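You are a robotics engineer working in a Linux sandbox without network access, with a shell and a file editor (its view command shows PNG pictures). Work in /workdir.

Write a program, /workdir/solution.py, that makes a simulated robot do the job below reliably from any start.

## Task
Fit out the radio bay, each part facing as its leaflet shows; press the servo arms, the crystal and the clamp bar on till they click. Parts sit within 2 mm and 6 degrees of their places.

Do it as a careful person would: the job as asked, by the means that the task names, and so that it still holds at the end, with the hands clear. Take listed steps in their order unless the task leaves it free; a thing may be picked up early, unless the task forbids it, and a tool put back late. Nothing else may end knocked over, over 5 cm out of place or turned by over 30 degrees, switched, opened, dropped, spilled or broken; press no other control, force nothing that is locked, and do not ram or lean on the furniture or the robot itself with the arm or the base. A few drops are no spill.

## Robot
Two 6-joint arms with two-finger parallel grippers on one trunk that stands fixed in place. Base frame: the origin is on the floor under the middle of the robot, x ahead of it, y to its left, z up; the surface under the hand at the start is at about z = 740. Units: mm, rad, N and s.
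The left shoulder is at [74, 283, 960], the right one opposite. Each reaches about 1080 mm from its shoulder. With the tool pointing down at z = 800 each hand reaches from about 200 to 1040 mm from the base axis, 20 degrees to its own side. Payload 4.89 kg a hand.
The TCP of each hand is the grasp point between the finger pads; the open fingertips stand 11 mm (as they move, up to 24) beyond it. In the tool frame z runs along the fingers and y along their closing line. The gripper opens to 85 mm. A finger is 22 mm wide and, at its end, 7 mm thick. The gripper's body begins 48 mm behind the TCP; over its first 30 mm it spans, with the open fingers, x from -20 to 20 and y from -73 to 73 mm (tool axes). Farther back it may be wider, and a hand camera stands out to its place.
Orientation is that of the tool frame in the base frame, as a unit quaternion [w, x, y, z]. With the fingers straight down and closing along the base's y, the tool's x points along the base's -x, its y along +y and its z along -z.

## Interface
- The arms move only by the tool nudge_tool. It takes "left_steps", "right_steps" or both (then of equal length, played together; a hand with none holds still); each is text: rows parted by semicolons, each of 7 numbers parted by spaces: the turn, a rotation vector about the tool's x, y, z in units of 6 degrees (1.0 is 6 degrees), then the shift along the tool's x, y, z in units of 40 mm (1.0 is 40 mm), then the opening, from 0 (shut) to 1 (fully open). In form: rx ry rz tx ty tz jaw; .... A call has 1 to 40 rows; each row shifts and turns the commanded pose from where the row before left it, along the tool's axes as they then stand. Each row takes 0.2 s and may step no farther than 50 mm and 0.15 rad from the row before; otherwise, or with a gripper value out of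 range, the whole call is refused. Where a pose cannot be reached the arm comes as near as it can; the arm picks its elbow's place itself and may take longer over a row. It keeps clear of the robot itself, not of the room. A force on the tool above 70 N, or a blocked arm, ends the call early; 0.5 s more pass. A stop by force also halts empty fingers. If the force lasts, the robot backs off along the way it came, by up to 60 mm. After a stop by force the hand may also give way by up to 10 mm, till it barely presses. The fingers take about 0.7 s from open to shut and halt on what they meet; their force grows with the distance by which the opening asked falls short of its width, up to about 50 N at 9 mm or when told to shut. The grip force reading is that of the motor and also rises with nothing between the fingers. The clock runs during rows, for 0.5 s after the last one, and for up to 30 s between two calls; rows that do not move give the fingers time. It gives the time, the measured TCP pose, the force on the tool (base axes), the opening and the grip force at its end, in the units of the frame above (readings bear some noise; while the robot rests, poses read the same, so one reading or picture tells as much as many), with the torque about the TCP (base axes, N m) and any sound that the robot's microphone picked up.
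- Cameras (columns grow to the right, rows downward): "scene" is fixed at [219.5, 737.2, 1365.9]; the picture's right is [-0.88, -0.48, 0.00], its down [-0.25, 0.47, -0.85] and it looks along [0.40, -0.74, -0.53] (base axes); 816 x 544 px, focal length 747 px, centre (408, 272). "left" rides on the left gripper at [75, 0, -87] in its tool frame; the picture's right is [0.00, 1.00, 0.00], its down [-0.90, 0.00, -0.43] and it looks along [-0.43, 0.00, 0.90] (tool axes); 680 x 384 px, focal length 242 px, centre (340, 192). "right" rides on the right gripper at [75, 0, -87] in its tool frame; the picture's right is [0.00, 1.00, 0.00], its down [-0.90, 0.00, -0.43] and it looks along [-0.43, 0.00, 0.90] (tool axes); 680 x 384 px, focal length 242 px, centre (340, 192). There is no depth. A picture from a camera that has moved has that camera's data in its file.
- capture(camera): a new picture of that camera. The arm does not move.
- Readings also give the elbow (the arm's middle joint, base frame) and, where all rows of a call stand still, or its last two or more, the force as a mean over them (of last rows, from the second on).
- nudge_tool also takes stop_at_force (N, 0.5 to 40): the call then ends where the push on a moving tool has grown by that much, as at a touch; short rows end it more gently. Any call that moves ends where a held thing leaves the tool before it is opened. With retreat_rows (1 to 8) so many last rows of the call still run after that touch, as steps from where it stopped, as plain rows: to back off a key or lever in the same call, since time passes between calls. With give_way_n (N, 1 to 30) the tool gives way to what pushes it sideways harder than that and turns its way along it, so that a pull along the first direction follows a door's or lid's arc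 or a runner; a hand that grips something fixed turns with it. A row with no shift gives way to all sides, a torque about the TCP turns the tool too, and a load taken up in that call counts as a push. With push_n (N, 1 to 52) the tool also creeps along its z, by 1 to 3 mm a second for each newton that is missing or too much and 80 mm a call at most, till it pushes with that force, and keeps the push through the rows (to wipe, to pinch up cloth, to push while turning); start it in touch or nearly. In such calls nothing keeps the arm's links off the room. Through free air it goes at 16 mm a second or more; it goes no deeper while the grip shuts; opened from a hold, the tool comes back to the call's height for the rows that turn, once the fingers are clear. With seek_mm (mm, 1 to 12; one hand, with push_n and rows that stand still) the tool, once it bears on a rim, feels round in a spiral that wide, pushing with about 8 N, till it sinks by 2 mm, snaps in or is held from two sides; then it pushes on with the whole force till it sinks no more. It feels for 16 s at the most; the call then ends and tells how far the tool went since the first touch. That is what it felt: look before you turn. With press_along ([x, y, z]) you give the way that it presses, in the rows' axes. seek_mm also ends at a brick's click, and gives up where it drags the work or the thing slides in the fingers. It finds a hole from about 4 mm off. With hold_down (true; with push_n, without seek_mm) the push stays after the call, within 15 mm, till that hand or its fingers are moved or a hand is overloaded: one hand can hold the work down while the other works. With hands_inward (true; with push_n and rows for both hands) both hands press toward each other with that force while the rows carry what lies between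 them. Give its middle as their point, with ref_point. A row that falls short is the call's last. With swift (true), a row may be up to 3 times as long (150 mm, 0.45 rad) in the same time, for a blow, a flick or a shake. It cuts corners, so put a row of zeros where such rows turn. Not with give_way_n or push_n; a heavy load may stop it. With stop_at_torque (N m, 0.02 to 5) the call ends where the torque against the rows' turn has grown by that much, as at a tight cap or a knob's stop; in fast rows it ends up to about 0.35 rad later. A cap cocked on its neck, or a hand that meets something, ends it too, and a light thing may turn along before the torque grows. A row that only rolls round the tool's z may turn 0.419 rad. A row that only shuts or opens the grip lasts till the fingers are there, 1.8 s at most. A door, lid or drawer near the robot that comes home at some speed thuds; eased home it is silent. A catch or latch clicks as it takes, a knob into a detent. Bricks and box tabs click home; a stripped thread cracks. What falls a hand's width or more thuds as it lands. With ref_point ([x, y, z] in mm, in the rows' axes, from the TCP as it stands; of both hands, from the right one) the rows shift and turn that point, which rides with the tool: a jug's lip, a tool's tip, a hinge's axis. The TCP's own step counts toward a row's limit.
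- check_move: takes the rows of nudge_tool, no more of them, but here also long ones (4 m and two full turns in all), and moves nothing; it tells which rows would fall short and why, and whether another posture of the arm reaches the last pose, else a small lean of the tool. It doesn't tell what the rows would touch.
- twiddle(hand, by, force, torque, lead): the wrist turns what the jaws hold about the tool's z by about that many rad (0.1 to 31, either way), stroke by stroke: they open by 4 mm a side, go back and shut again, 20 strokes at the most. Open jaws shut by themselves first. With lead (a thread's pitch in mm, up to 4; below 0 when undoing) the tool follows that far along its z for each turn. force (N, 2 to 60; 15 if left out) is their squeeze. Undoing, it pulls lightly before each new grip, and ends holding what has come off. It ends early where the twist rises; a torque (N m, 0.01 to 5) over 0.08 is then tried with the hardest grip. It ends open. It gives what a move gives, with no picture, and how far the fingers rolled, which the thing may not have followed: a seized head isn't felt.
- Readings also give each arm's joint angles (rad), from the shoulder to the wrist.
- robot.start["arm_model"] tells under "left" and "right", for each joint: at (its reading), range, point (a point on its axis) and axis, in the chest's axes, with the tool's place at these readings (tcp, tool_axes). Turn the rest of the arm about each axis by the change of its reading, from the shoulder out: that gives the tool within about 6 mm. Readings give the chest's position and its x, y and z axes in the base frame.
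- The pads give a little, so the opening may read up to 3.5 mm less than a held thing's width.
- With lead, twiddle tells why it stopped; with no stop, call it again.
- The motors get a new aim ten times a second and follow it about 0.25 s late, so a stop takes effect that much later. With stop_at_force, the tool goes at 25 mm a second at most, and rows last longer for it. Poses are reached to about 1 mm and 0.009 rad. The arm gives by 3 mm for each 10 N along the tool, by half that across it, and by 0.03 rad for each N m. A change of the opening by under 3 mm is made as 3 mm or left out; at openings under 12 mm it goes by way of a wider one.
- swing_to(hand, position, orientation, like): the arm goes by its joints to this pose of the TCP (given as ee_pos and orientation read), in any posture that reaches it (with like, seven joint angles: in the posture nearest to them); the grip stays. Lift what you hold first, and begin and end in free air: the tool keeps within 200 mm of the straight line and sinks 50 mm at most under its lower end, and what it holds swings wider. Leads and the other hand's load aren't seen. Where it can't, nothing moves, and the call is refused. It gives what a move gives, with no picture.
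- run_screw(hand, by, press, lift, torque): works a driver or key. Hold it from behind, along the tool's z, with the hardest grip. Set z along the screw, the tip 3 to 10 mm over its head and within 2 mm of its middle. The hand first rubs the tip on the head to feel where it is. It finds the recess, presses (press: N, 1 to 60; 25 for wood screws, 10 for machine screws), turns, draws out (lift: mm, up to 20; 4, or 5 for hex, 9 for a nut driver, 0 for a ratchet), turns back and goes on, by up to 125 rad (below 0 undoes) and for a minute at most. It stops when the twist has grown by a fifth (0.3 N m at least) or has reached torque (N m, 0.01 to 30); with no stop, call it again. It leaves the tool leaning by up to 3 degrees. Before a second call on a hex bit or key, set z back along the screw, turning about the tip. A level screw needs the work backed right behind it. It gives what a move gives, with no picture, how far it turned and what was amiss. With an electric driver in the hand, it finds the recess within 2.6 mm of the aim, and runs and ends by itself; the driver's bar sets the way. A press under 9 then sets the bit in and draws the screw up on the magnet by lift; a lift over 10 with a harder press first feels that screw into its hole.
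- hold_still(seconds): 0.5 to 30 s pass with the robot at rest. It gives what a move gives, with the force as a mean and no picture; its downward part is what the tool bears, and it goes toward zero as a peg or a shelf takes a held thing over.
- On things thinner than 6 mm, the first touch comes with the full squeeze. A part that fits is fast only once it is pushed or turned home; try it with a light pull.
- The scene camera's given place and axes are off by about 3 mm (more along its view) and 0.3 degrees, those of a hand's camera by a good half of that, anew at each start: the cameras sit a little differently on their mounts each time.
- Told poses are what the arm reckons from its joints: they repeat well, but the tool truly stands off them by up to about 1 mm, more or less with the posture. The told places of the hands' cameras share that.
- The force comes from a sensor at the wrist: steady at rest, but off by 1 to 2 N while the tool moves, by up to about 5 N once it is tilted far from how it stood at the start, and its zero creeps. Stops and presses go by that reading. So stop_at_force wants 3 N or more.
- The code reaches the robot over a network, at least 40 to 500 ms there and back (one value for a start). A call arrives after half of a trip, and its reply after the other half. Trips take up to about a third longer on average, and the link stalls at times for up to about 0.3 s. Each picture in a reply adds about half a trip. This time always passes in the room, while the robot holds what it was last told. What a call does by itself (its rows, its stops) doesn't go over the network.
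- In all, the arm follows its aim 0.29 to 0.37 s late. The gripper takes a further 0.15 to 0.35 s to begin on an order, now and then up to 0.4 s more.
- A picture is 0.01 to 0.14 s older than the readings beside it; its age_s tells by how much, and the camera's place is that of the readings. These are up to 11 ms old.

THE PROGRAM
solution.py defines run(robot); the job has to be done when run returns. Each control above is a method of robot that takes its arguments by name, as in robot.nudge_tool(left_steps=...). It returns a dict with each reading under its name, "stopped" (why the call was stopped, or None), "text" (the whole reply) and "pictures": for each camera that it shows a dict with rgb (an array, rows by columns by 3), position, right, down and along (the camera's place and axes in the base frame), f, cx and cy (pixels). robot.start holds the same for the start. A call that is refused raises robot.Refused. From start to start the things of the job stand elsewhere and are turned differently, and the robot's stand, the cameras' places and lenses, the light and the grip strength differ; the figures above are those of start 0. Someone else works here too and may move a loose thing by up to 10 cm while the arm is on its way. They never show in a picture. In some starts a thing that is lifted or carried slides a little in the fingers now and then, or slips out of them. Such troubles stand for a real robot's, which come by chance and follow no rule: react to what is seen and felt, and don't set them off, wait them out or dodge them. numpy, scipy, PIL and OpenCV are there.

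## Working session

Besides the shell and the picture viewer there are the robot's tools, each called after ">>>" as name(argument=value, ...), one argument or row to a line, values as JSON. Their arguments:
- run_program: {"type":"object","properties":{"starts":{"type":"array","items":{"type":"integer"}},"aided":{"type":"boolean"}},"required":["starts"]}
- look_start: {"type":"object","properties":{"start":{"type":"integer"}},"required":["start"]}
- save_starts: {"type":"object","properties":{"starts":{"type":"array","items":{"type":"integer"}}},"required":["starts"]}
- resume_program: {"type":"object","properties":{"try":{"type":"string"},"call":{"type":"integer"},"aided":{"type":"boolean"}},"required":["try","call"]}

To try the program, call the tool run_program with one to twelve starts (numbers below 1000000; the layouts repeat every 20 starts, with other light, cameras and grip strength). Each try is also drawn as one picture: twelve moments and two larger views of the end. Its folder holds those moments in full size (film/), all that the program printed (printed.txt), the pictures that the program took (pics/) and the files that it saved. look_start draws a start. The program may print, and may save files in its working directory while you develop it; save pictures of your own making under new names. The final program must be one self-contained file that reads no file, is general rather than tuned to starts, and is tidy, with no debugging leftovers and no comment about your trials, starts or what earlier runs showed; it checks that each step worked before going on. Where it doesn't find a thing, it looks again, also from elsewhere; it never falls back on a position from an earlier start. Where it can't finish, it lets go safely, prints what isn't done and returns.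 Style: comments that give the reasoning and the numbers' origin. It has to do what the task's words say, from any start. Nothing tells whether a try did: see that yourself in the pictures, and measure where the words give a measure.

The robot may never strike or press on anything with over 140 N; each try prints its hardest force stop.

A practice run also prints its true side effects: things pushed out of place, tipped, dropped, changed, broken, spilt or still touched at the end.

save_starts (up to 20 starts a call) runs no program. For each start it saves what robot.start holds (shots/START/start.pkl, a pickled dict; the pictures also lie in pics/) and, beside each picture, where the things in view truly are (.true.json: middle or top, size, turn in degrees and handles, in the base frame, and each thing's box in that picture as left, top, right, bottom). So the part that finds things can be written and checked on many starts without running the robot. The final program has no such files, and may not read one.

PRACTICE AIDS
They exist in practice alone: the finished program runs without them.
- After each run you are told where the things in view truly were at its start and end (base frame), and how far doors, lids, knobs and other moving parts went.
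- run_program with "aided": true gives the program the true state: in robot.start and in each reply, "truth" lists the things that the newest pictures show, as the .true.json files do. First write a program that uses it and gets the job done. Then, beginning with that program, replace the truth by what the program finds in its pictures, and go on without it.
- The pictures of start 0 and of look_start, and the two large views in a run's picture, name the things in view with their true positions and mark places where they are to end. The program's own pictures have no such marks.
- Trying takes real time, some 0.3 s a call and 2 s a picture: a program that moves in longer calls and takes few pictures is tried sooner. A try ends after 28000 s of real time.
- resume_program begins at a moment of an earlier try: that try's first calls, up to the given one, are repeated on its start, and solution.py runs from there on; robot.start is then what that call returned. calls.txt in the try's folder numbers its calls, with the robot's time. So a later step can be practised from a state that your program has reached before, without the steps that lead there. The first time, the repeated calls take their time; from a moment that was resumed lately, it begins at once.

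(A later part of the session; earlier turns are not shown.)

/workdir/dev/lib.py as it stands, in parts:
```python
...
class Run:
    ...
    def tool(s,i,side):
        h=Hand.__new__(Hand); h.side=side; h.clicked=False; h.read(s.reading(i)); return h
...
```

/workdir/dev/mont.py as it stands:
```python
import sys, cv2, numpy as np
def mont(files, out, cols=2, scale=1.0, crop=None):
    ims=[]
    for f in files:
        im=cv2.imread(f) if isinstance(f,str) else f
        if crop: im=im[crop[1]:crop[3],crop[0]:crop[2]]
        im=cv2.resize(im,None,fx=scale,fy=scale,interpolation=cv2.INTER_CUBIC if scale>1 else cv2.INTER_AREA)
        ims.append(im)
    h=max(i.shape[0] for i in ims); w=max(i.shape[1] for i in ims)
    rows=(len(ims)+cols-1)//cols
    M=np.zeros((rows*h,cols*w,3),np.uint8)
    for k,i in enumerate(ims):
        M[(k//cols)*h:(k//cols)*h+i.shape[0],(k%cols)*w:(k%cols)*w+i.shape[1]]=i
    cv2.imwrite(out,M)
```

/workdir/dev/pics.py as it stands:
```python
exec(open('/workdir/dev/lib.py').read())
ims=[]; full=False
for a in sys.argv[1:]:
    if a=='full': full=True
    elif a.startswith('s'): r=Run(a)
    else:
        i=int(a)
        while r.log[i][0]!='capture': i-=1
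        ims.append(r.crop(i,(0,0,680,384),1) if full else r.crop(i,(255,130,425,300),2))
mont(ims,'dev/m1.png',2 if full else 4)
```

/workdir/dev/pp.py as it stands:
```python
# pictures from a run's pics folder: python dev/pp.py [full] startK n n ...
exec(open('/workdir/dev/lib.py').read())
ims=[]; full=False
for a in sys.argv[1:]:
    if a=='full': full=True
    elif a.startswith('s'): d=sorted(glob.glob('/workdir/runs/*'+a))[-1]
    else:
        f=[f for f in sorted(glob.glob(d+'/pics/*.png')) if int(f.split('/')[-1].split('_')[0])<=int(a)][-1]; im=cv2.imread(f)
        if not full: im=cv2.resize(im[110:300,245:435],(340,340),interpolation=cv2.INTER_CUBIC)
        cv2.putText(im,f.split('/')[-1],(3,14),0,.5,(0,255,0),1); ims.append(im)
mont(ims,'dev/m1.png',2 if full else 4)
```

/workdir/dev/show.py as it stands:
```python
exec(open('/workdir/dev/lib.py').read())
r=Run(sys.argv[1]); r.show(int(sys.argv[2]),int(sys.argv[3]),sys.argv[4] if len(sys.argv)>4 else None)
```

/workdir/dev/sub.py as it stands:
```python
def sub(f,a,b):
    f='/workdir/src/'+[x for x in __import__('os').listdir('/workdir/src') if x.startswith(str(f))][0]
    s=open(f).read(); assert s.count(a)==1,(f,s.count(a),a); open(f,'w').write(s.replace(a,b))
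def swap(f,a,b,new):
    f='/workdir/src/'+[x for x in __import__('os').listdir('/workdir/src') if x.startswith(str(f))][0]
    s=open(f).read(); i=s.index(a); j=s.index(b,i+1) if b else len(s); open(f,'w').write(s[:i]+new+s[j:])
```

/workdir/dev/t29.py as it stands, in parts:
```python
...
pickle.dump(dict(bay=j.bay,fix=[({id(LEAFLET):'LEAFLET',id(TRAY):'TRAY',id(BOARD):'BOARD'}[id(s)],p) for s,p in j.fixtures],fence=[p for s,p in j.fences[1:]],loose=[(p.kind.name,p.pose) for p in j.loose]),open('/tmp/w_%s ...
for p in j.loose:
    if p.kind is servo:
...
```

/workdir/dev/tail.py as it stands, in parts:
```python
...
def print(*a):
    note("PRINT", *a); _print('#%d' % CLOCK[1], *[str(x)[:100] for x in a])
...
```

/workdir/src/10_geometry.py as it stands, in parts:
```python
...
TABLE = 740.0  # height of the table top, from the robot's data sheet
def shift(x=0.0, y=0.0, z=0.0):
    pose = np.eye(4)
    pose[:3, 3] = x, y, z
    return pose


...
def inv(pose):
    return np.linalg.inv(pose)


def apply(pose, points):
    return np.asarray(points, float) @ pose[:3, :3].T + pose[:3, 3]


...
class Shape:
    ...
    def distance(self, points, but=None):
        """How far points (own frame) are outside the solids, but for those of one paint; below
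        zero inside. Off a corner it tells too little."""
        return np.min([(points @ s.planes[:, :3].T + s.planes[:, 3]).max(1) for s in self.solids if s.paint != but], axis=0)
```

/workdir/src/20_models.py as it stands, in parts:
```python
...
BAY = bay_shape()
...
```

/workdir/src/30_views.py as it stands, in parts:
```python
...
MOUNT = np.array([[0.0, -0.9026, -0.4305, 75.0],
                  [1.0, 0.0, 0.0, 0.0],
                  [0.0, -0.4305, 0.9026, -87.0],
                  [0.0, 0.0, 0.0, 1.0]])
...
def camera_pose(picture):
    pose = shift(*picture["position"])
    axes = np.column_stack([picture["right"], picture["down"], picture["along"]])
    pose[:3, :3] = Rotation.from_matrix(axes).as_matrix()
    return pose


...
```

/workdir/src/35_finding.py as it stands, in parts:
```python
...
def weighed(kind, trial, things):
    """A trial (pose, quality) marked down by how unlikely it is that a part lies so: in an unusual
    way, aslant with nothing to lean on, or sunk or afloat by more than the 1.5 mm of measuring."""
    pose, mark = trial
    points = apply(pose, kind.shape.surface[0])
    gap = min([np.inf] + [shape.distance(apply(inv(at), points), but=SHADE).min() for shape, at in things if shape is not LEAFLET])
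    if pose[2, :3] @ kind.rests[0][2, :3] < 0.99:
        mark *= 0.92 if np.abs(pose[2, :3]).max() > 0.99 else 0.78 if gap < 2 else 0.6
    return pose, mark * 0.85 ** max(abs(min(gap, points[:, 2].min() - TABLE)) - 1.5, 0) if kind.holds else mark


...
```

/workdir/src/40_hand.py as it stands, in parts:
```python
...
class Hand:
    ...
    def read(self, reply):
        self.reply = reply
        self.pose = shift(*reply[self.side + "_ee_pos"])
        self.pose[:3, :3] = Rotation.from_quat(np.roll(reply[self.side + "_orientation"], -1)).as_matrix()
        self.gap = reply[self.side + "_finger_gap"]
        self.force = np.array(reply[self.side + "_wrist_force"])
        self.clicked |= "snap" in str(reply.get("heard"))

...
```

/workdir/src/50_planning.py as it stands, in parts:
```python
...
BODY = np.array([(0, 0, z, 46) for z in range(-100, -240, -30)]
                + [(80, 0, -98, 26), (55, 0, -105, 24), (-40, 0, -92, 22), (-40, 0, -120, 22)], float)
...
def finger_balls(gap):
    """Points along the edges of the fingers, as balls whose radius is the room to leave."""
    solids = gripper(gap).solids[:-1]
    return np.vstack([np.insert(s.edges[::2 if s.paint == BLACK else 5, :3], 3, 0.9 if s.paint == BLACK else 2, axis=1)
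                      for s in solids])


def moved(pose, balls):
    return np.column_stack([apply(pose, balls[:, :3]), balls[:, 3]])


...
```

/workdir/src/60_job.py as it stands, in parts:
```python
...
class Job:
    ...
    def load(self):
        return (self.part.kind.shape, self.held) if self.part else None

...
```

View /workdir/dev/m1.png

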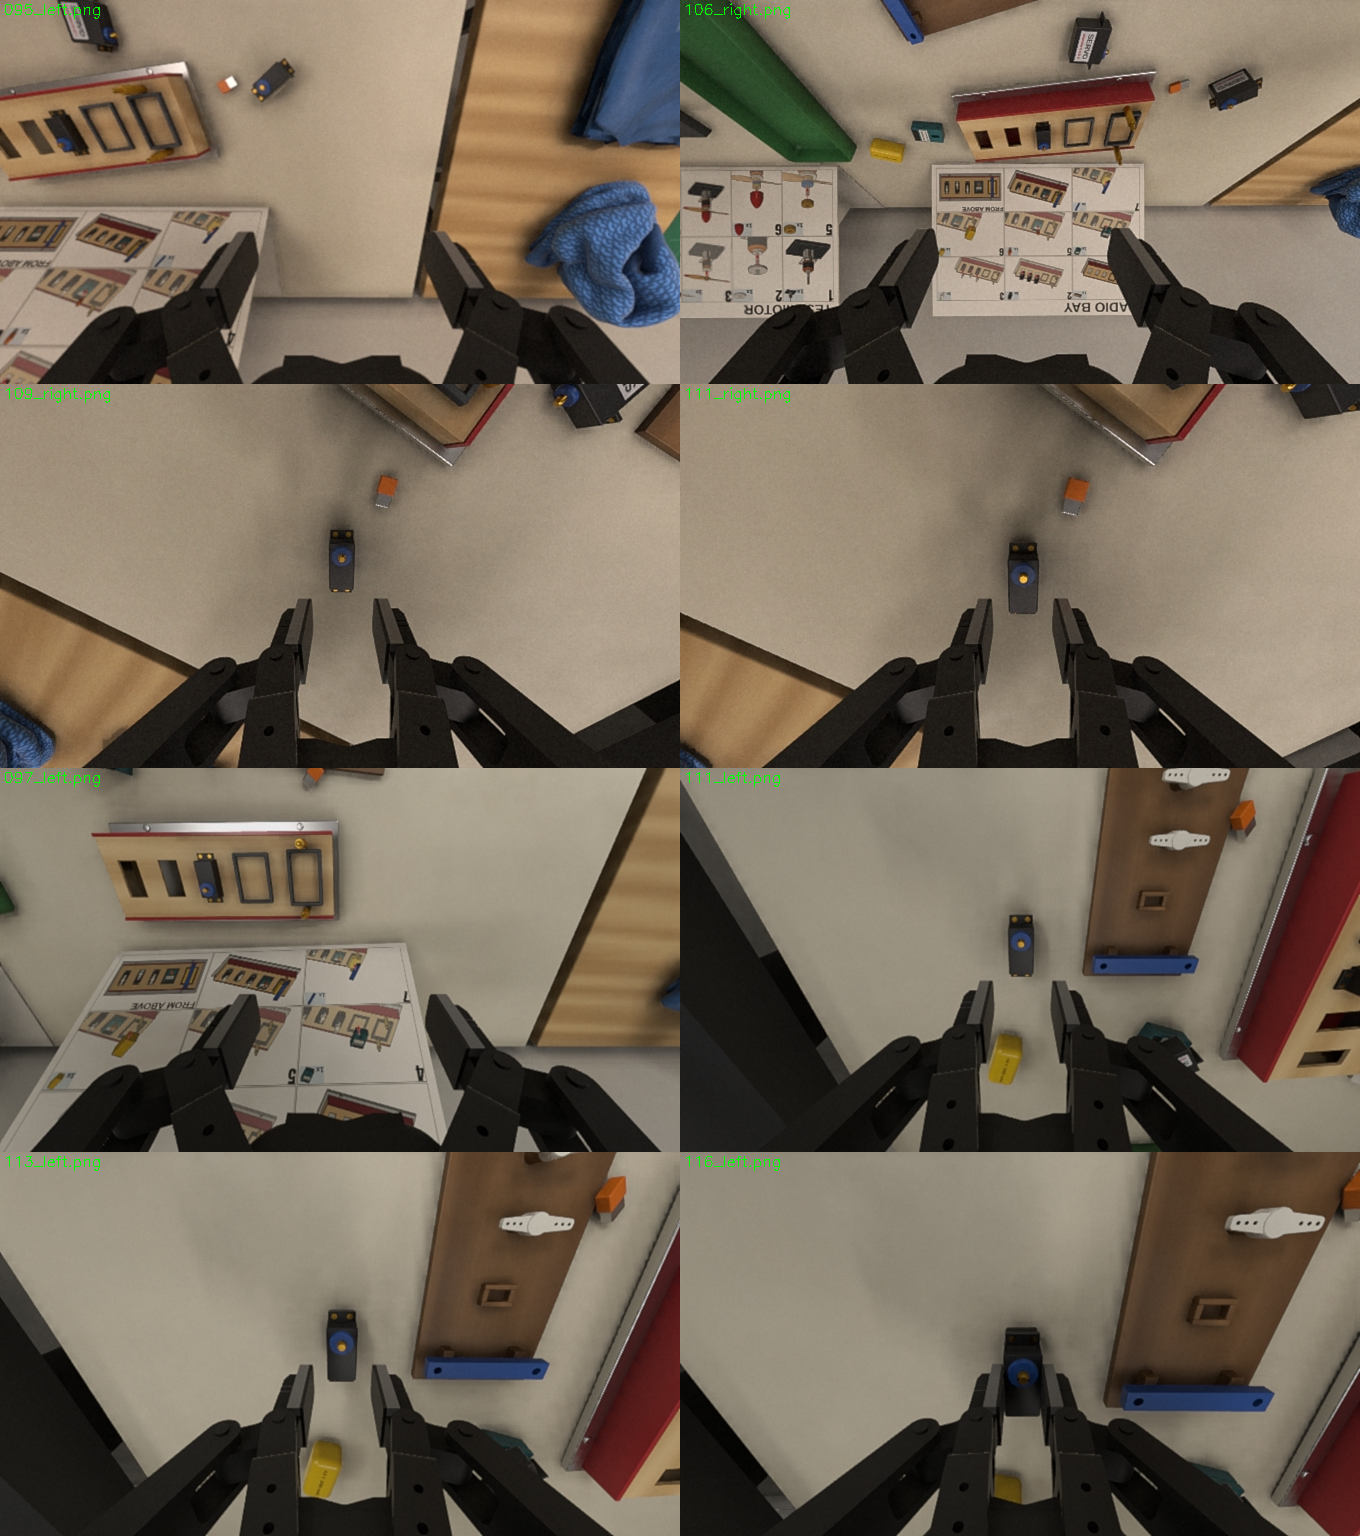

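```bash
cd /workdir && python dev/pp.py start228 111 114 130 133 start229 120 122 126 130 134 184 186 188 ; cat runs/018_start228/pics/{111,114,133}_right.json | cut -c1-100; python dev/pp.py full start229 134 143 184 186 ; cp dev/m1.png dev/m2.png;  python dev/pp.py start228 111 114 130 133 start229 120 122 126 130
```

```text
{"position": [705.4, 103.6, 913.7], "right": [-0.7869, -0.6171, -0.0001], "down": [-0.5571, 0.7104, 
```

View /workdir/dev/m1.png

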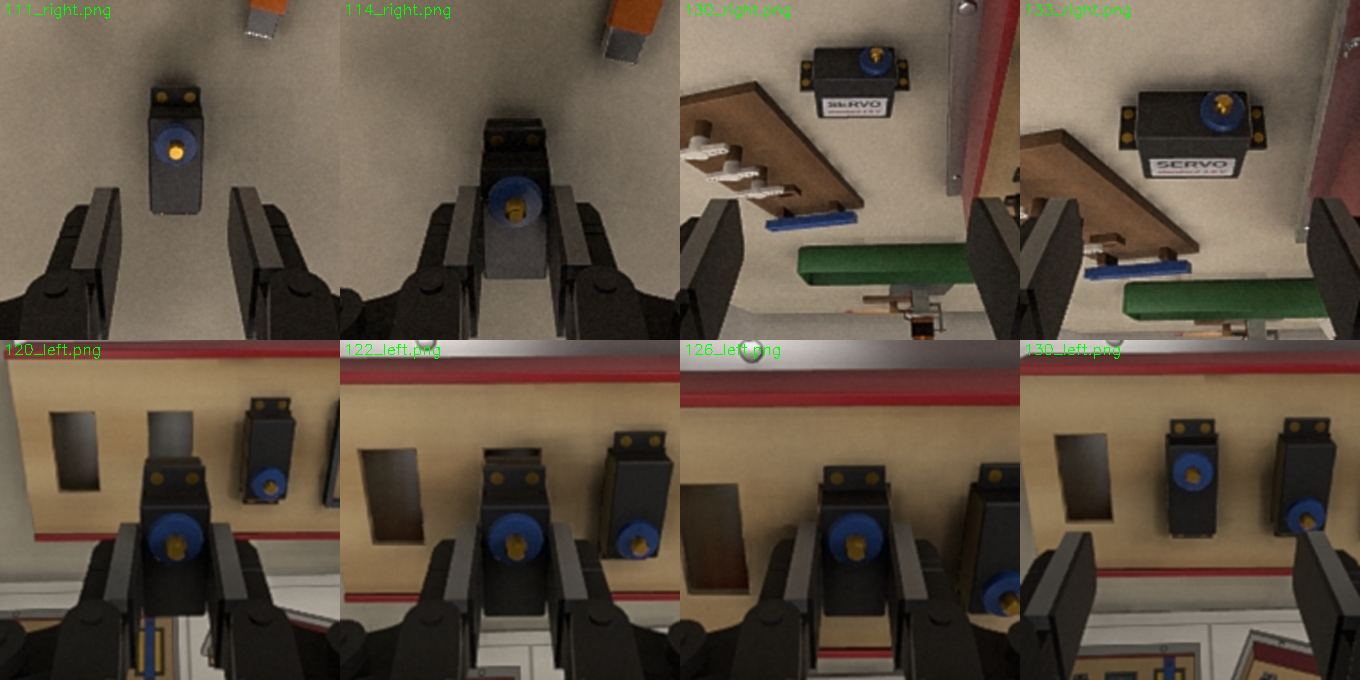

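View /workdir/dev/m2.png

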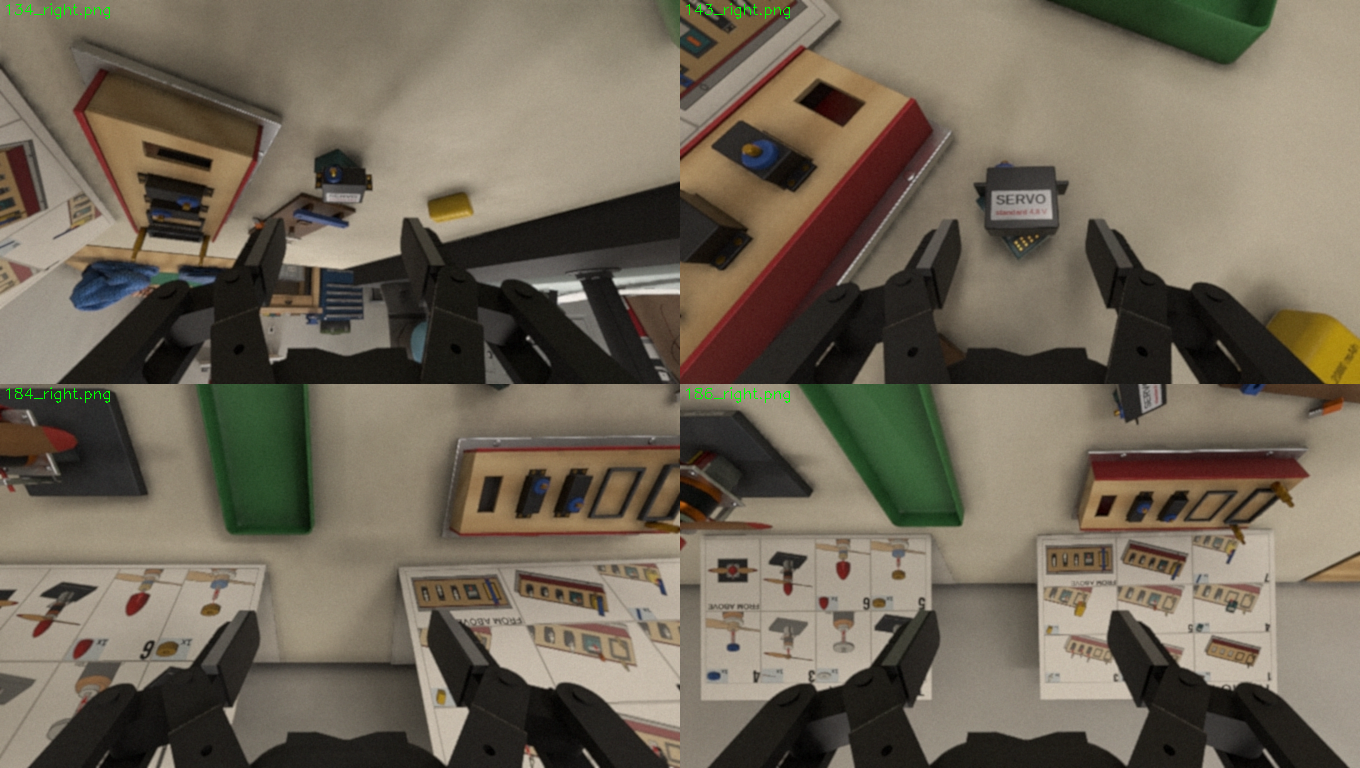

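```bash
cd /workdir && export OMP_NUM_THREADS=1 OPENBLAS_NUM_THREADS=1; (timeout 300 python dev/t29.py start228 118-128 5000 > /tmp/a.txt 2>&1 &) ; sed -i 's/^for p in j.loose:$/for p in []:/' dev/t29.py; timeout 400 python dev/t29.py start229 95-107 5000 2>&1 | cut -c1-900; cat /tmp/a.txt | cut -c1-900; ls runs/018_start228/pics | grep png | tr '\n' ' ' | cut -c400-700; for k in 130 133; do cat runs/018_start228/pics/${k}_right.json; echo; done
```

```text
found 158.01879715919495 [('servo arm', array([536., 271., 760.]), array([-0.,  0.,  1.])), ('servo arm', array([533., 237., 760.]), array([-0.,  0.,  1.])), ('servo arm', array([530., 203., 760.]), array([-0.,  0.,  1.])), ('clamp bar', array([521., 108., 758.]), array([-0., -0.,  1.])), ('servo', array([419., 135., 740.]), array([-0.,  0.,  1.])), ('pack', array([388.,  -0., 740.]), array([ 0., -0.,  1.])), ('crystal', array([595., 200., 744.]), array([-1.,  0.,  0.]))]
found 80.59758019447327 [('servo', array([715., -81., 757.]), array([0., 0., 1.])), ('servo', array([600., -57., 750.]), array([-1.,  0., -0.])), ('pack', array([ 780., -339.,  766.]), array([ 0.,  1., -0.])), ('servo arm', array([ 849., -496.,  746.]), array([-1.,  0., -0.]))]
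left.png 098_left.png 101_right.png 103_right.png 106_right.png 109_right.png 111_right.png 114_right.png 118_right.png 120_right.png 123_right.png 128_right.png 130_right.png 133_right.png 138_right.png 140_right.png 142_right.png 145_left.png 147_left.png 150_left.png 154_right.png 156_right.png 16
{"position": [610.9, 146.3, 876.2], "right": [0.9983, -0.0573, 0.0012], "down": [-0.0267, -0.4464, 0.8944], "along": [-0.0508, -0.893, -0.4472], "f": 242.3, "cx": 340.0, "cy": 192.0, "age_s": 0.051}
{"position": [606.5, 110.7, 827.2], "right": [0.9993, -0.0355, 0.0098], "down": [-0.0246, -0.4486, 0.8934], "along": [-0.0273, -0.893, -0.4492], "f": 242.3, "cx": 340.0, "cy": 192.0, "age_s": 0.039}
```

```bash
cd /workdir; ps -eo pid,etime,time,cmd | grep python | grep -v -E "grep|versions" | cut -c1-120; sed -n 1,135p src/50_planning.py | grep -n "def \|^class " ; wc -l src/*; diff <(cat src/[0-9]*.py dev/tail.py dev/drop.py) solution.py | head -3
```

```text
16:def finger_balls(gap):
23:def moved(pose, balls):
27:def is_clear(balls, things):
39:def lowest(tool, gap, load=None):
46:def raised(tool, gap, load=None):
50:def backed(tool, gap):
55:def can_stand(hand, tool, gap, things, margin=0.15):
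65:def upward(pose):
71:def levelled(pose):
77:def best_grasp(shape, hold, top, tilt, settings):
102:class Move:
111:class Planner:
114:    def __init__(self, hands, kind, seat, things):
117:    def plan(self, pose):
120:    def lifting(self, pose):
123:    def takers(self, pose, grasp, gap, toward):
130:    def fitting(self, pose):
  193 src/10_geometry.py
  172 src/20_models.py
  254 src/30_views.py
  188 src/35_finding.py
  142 src/40_hand.py
  235 src/50_planning.py
  484 src/60_job.py
 1668 total
```

```bash
cd /workdir && export OMP_NUM_THREADS=1 OPENBLAS_NUM_THREADS=1; cat > /tmp/e.py <<'EOF'
exec(open('/workdir/dev/sub.py').read())
sub(35,'''    return pose, mark * 0.85 ** max(abs(min(gap, points[:, 2].min() - TABLE)) - 1.5, 0) if kind.holds else mark
''','''    gap = min(gap, points[:, 2].min() - TABLE, 4)  # when well afloat, it may lie on a part that it hides
    return pose, mark * 0.85 ** max(abs(gap) - 1.5, 0) if kind.holds else mark
''')
EOF
python /tmp/e.py; (timeout 400 python dev/t29.py start228 138-150 5000 > /tmp/a.txt 2>&1 &) ; timeout 400 python dev/t29.py start229 95-107 5000 2>&1 | cut -c1-900; cat /tmp/a.txt | cut -c1-900
cat > /tmp/q.py <<'EOF'
exec(open('/workdir/dev/lib.py').read())
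w=pickle.load(open('/tmp/w_start228.pkl','rb')); K={k.name:k for k in (servo,receiver,pack,crystal,arm,bar)}
p=json.load(open('runs/018_start228/pics/133_right.json')); tool=camera_pose(p)@inv(MOUNT); print(tool.round(2))
th=[('bay',BAY,w['bay'])]+[(n,globals()[n],q) for n,q in w['fix']]+[(n,K[n].shape,q) for n,q in w['loose']]
for d in (7,15,25,35):
    T=tool@shift(z=d); b=moved(T,np.vstack([finger_balls(66)])); o='%d table %.1f'%(d,b[:,2].min()-740)
    for n,s,q in th:
        x=s.distance(apply(inv(q),b[:,:3]))
        if x.min()<12: o+=' %s %.1f at %s'%(n,x.min(),finger_balls(66)[x.argmin(),:3].round())
    print(o,'body',(moved(T,BODY)[:,2]-BODY[:,3]).min()-740)
EOF
python /tmp/q.py
```

```text
found 169.62531661987305 [('servo arm', array([536., 271., 760.]), array([-0.,  0.,  1.])), ('servo arm', array([533., 237., 760.]), array([-0.,  0.,  1.])), ('servo arm', array([530., 203., 760.]), array([-0.,  0.,  1.])), ('clamp bar', array([521., 108., 758.]), array([-0., -0.,  1.])), ('servo', array([419., 135., 740.]), array([-0.,  0.,  1.])), ('servo', array([548.,  12., 769.]), array([-1.  , -0.01, -0.06])), ('pack', array([388.,  -0., 740.]), array([ 0., -0.,  1.])), ('crystal', array([595., 200., 744.]), array([-1.,  0.,  0.]))]
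found 79.67868900299072 [('servo arm', array([510., -75., 760.]), array([-0., -0.,  1.])), ('servo arm', array([ 518., -109.,  760.]), array([-0., -0.,  1.])), ('servo arm', array([ 528., -142.,  760.]), array([-0., -0.,  1.])), ('clamp bar', array([ 553., -234.,  758.]), array([-0., -0.,  1.])), ('servo', array([599., -57., 750.]), array([ 1., -0.,  0.])), ('receiver', array([ 742., -264.,  740.]), array([-0.,  0.,  1.])), ('pack', array([ 782., -347.,  740.]), array([0., 0., 1.])), ('crystal', array([659., 110., 744.]), array([-1.,  0., -0.]))]
[[  0.03   1.    -0.01 602.73]
 [  0.79  -0.04  -0.61  -1.82]
 [ -0.61   0.01  -0.79 804.44]
 [  0.     0.     0.     1.  ]]
7 table 40.1 bay -0.2 at [ 14.  62. -27.] body 61.29517659046405
15 table 33.7 bay -1.3 at [ 14.  60. -40.] body 54.97492970316364
25 table 25.8 bay 1.0 at [ 14.  60. -40.] servo 7.5 at [  8. -33.  17.] body 47.07462109403821
35 table 17.9 bay 3.5 at [ 14.  69. -54.] servo 4.6 at [  1. -33.  17.] body 39.174312484912775
```

```bash
cd /workdir && export OMP_NUM_THREADS=1 OPENBLAS_NUM_THREADS=1; python dev/show.py start230 366 374 arm | cut -c1-170 | grep -v -E "trial|propped"; python dev/show.py start230 412 419 arm | cut -c1-170 | grep -v -E "trial|propped"; python dev/pics.py start230 368 370 415 start227 323 325 374 start230 230 232
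```

```text
366 l rows 5 {} -> [384.1   8.6 859.8] F [-0.2 -0.8  0.2] gap 14.3 
       #366 1099s plan servo arm left False 49.60 [375.73   1.97 745.7 ] [-0.72  0.33 -0.62] [380.   0. 740.]
367 l rows 26 {} -> [506.3 -58.1 855.8] F [ 3.  -3.4  0.3] gap 49.7 
368 look l true [380.0, -1.0, 746.0] yaw 66.0 tilt 90 intool [ -1.11  -1.1  176.82]
       #368 1106s sight servo arm [0.77 0.46] [-0.   -1.65 -1.36 -6.6   0.    0.  ]
369 l rows 5 {'stop_at_': 8} -> [423.4 -15.4 783.6] F [ 3.1 -3.   0.7] gap 49.7 
370 look l true [380.0, -1.0, 746.0] yaw 66.0 tilt 90 intool [-1.54  0.11 59.18]
       #370 1113s sight servo arm [0.78 0.28] [-0.    0.72  1.02  2.31 -0.   -0.  ]
371 l rows 4 {'stop_at_': 6} -> [398.1  -7.5 761.7] F [ 3.9 -3.   0.4] gap 49.7 
372 l rows 1 {} -> [399.2  -7.2 763.5] F [ 5.6 -2.7  6.3] gap 0.0 
373 l rows 1 {} -> [399.2  -7.2 763.5] F [ 3.2 -2.9  0.5] gap 49.7 
       #373 1121s PRINT Trouble with a servo arm: the fingers have missed the servo arm.
412 r rows 16 {} -> [ 429.2 -129.2  855.5] F [ 2.4 -3.5 -2.6] gap 49.3 
413 look r true [361.0, -8.0, 746.0] yaw 30.0 tilt 90 intool [ -0.33   0.6  177.  ]
       #413 1228s sight servo arm [0.65 0.45 0.58 0.00] [ 0.    0.43  0.4  -6.13  0.    0.  ]
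414 r rows 5 {'stop_at_': 8} -> [388.6 -45.9 782.6] F [ 2.5 -4.2 -2.2] gap 49.3 
415 look r true [361.0, -8.0, 746.0] yaw 30.0 tilt 90 intool [ 0.11 -0.35 59.48]
       #415 1236s sight servo arm [0.71 0.29 0.65 0.00] [ 0.   -0.01  0.33  1.8  -0.    0.  ]
416 r rows 4 {'stop_at_': 6} -> [372.  -24.4 761.9] F [ 2.4 -4.2 -2.2] gap 49.3 
417 r rows 1 {} -> [372.9 -24.8 763.5] F [ 2.  -6.3  4.4] gap 0.0 
418 r rows 1 {} -> [373.1 -24.8 763.8] F [ 2.5 -4.1 -2.7] gap 50.0 
       #418 1248s PRINT Trouble with a servo arm: the fingers have missed the servo arm.
```

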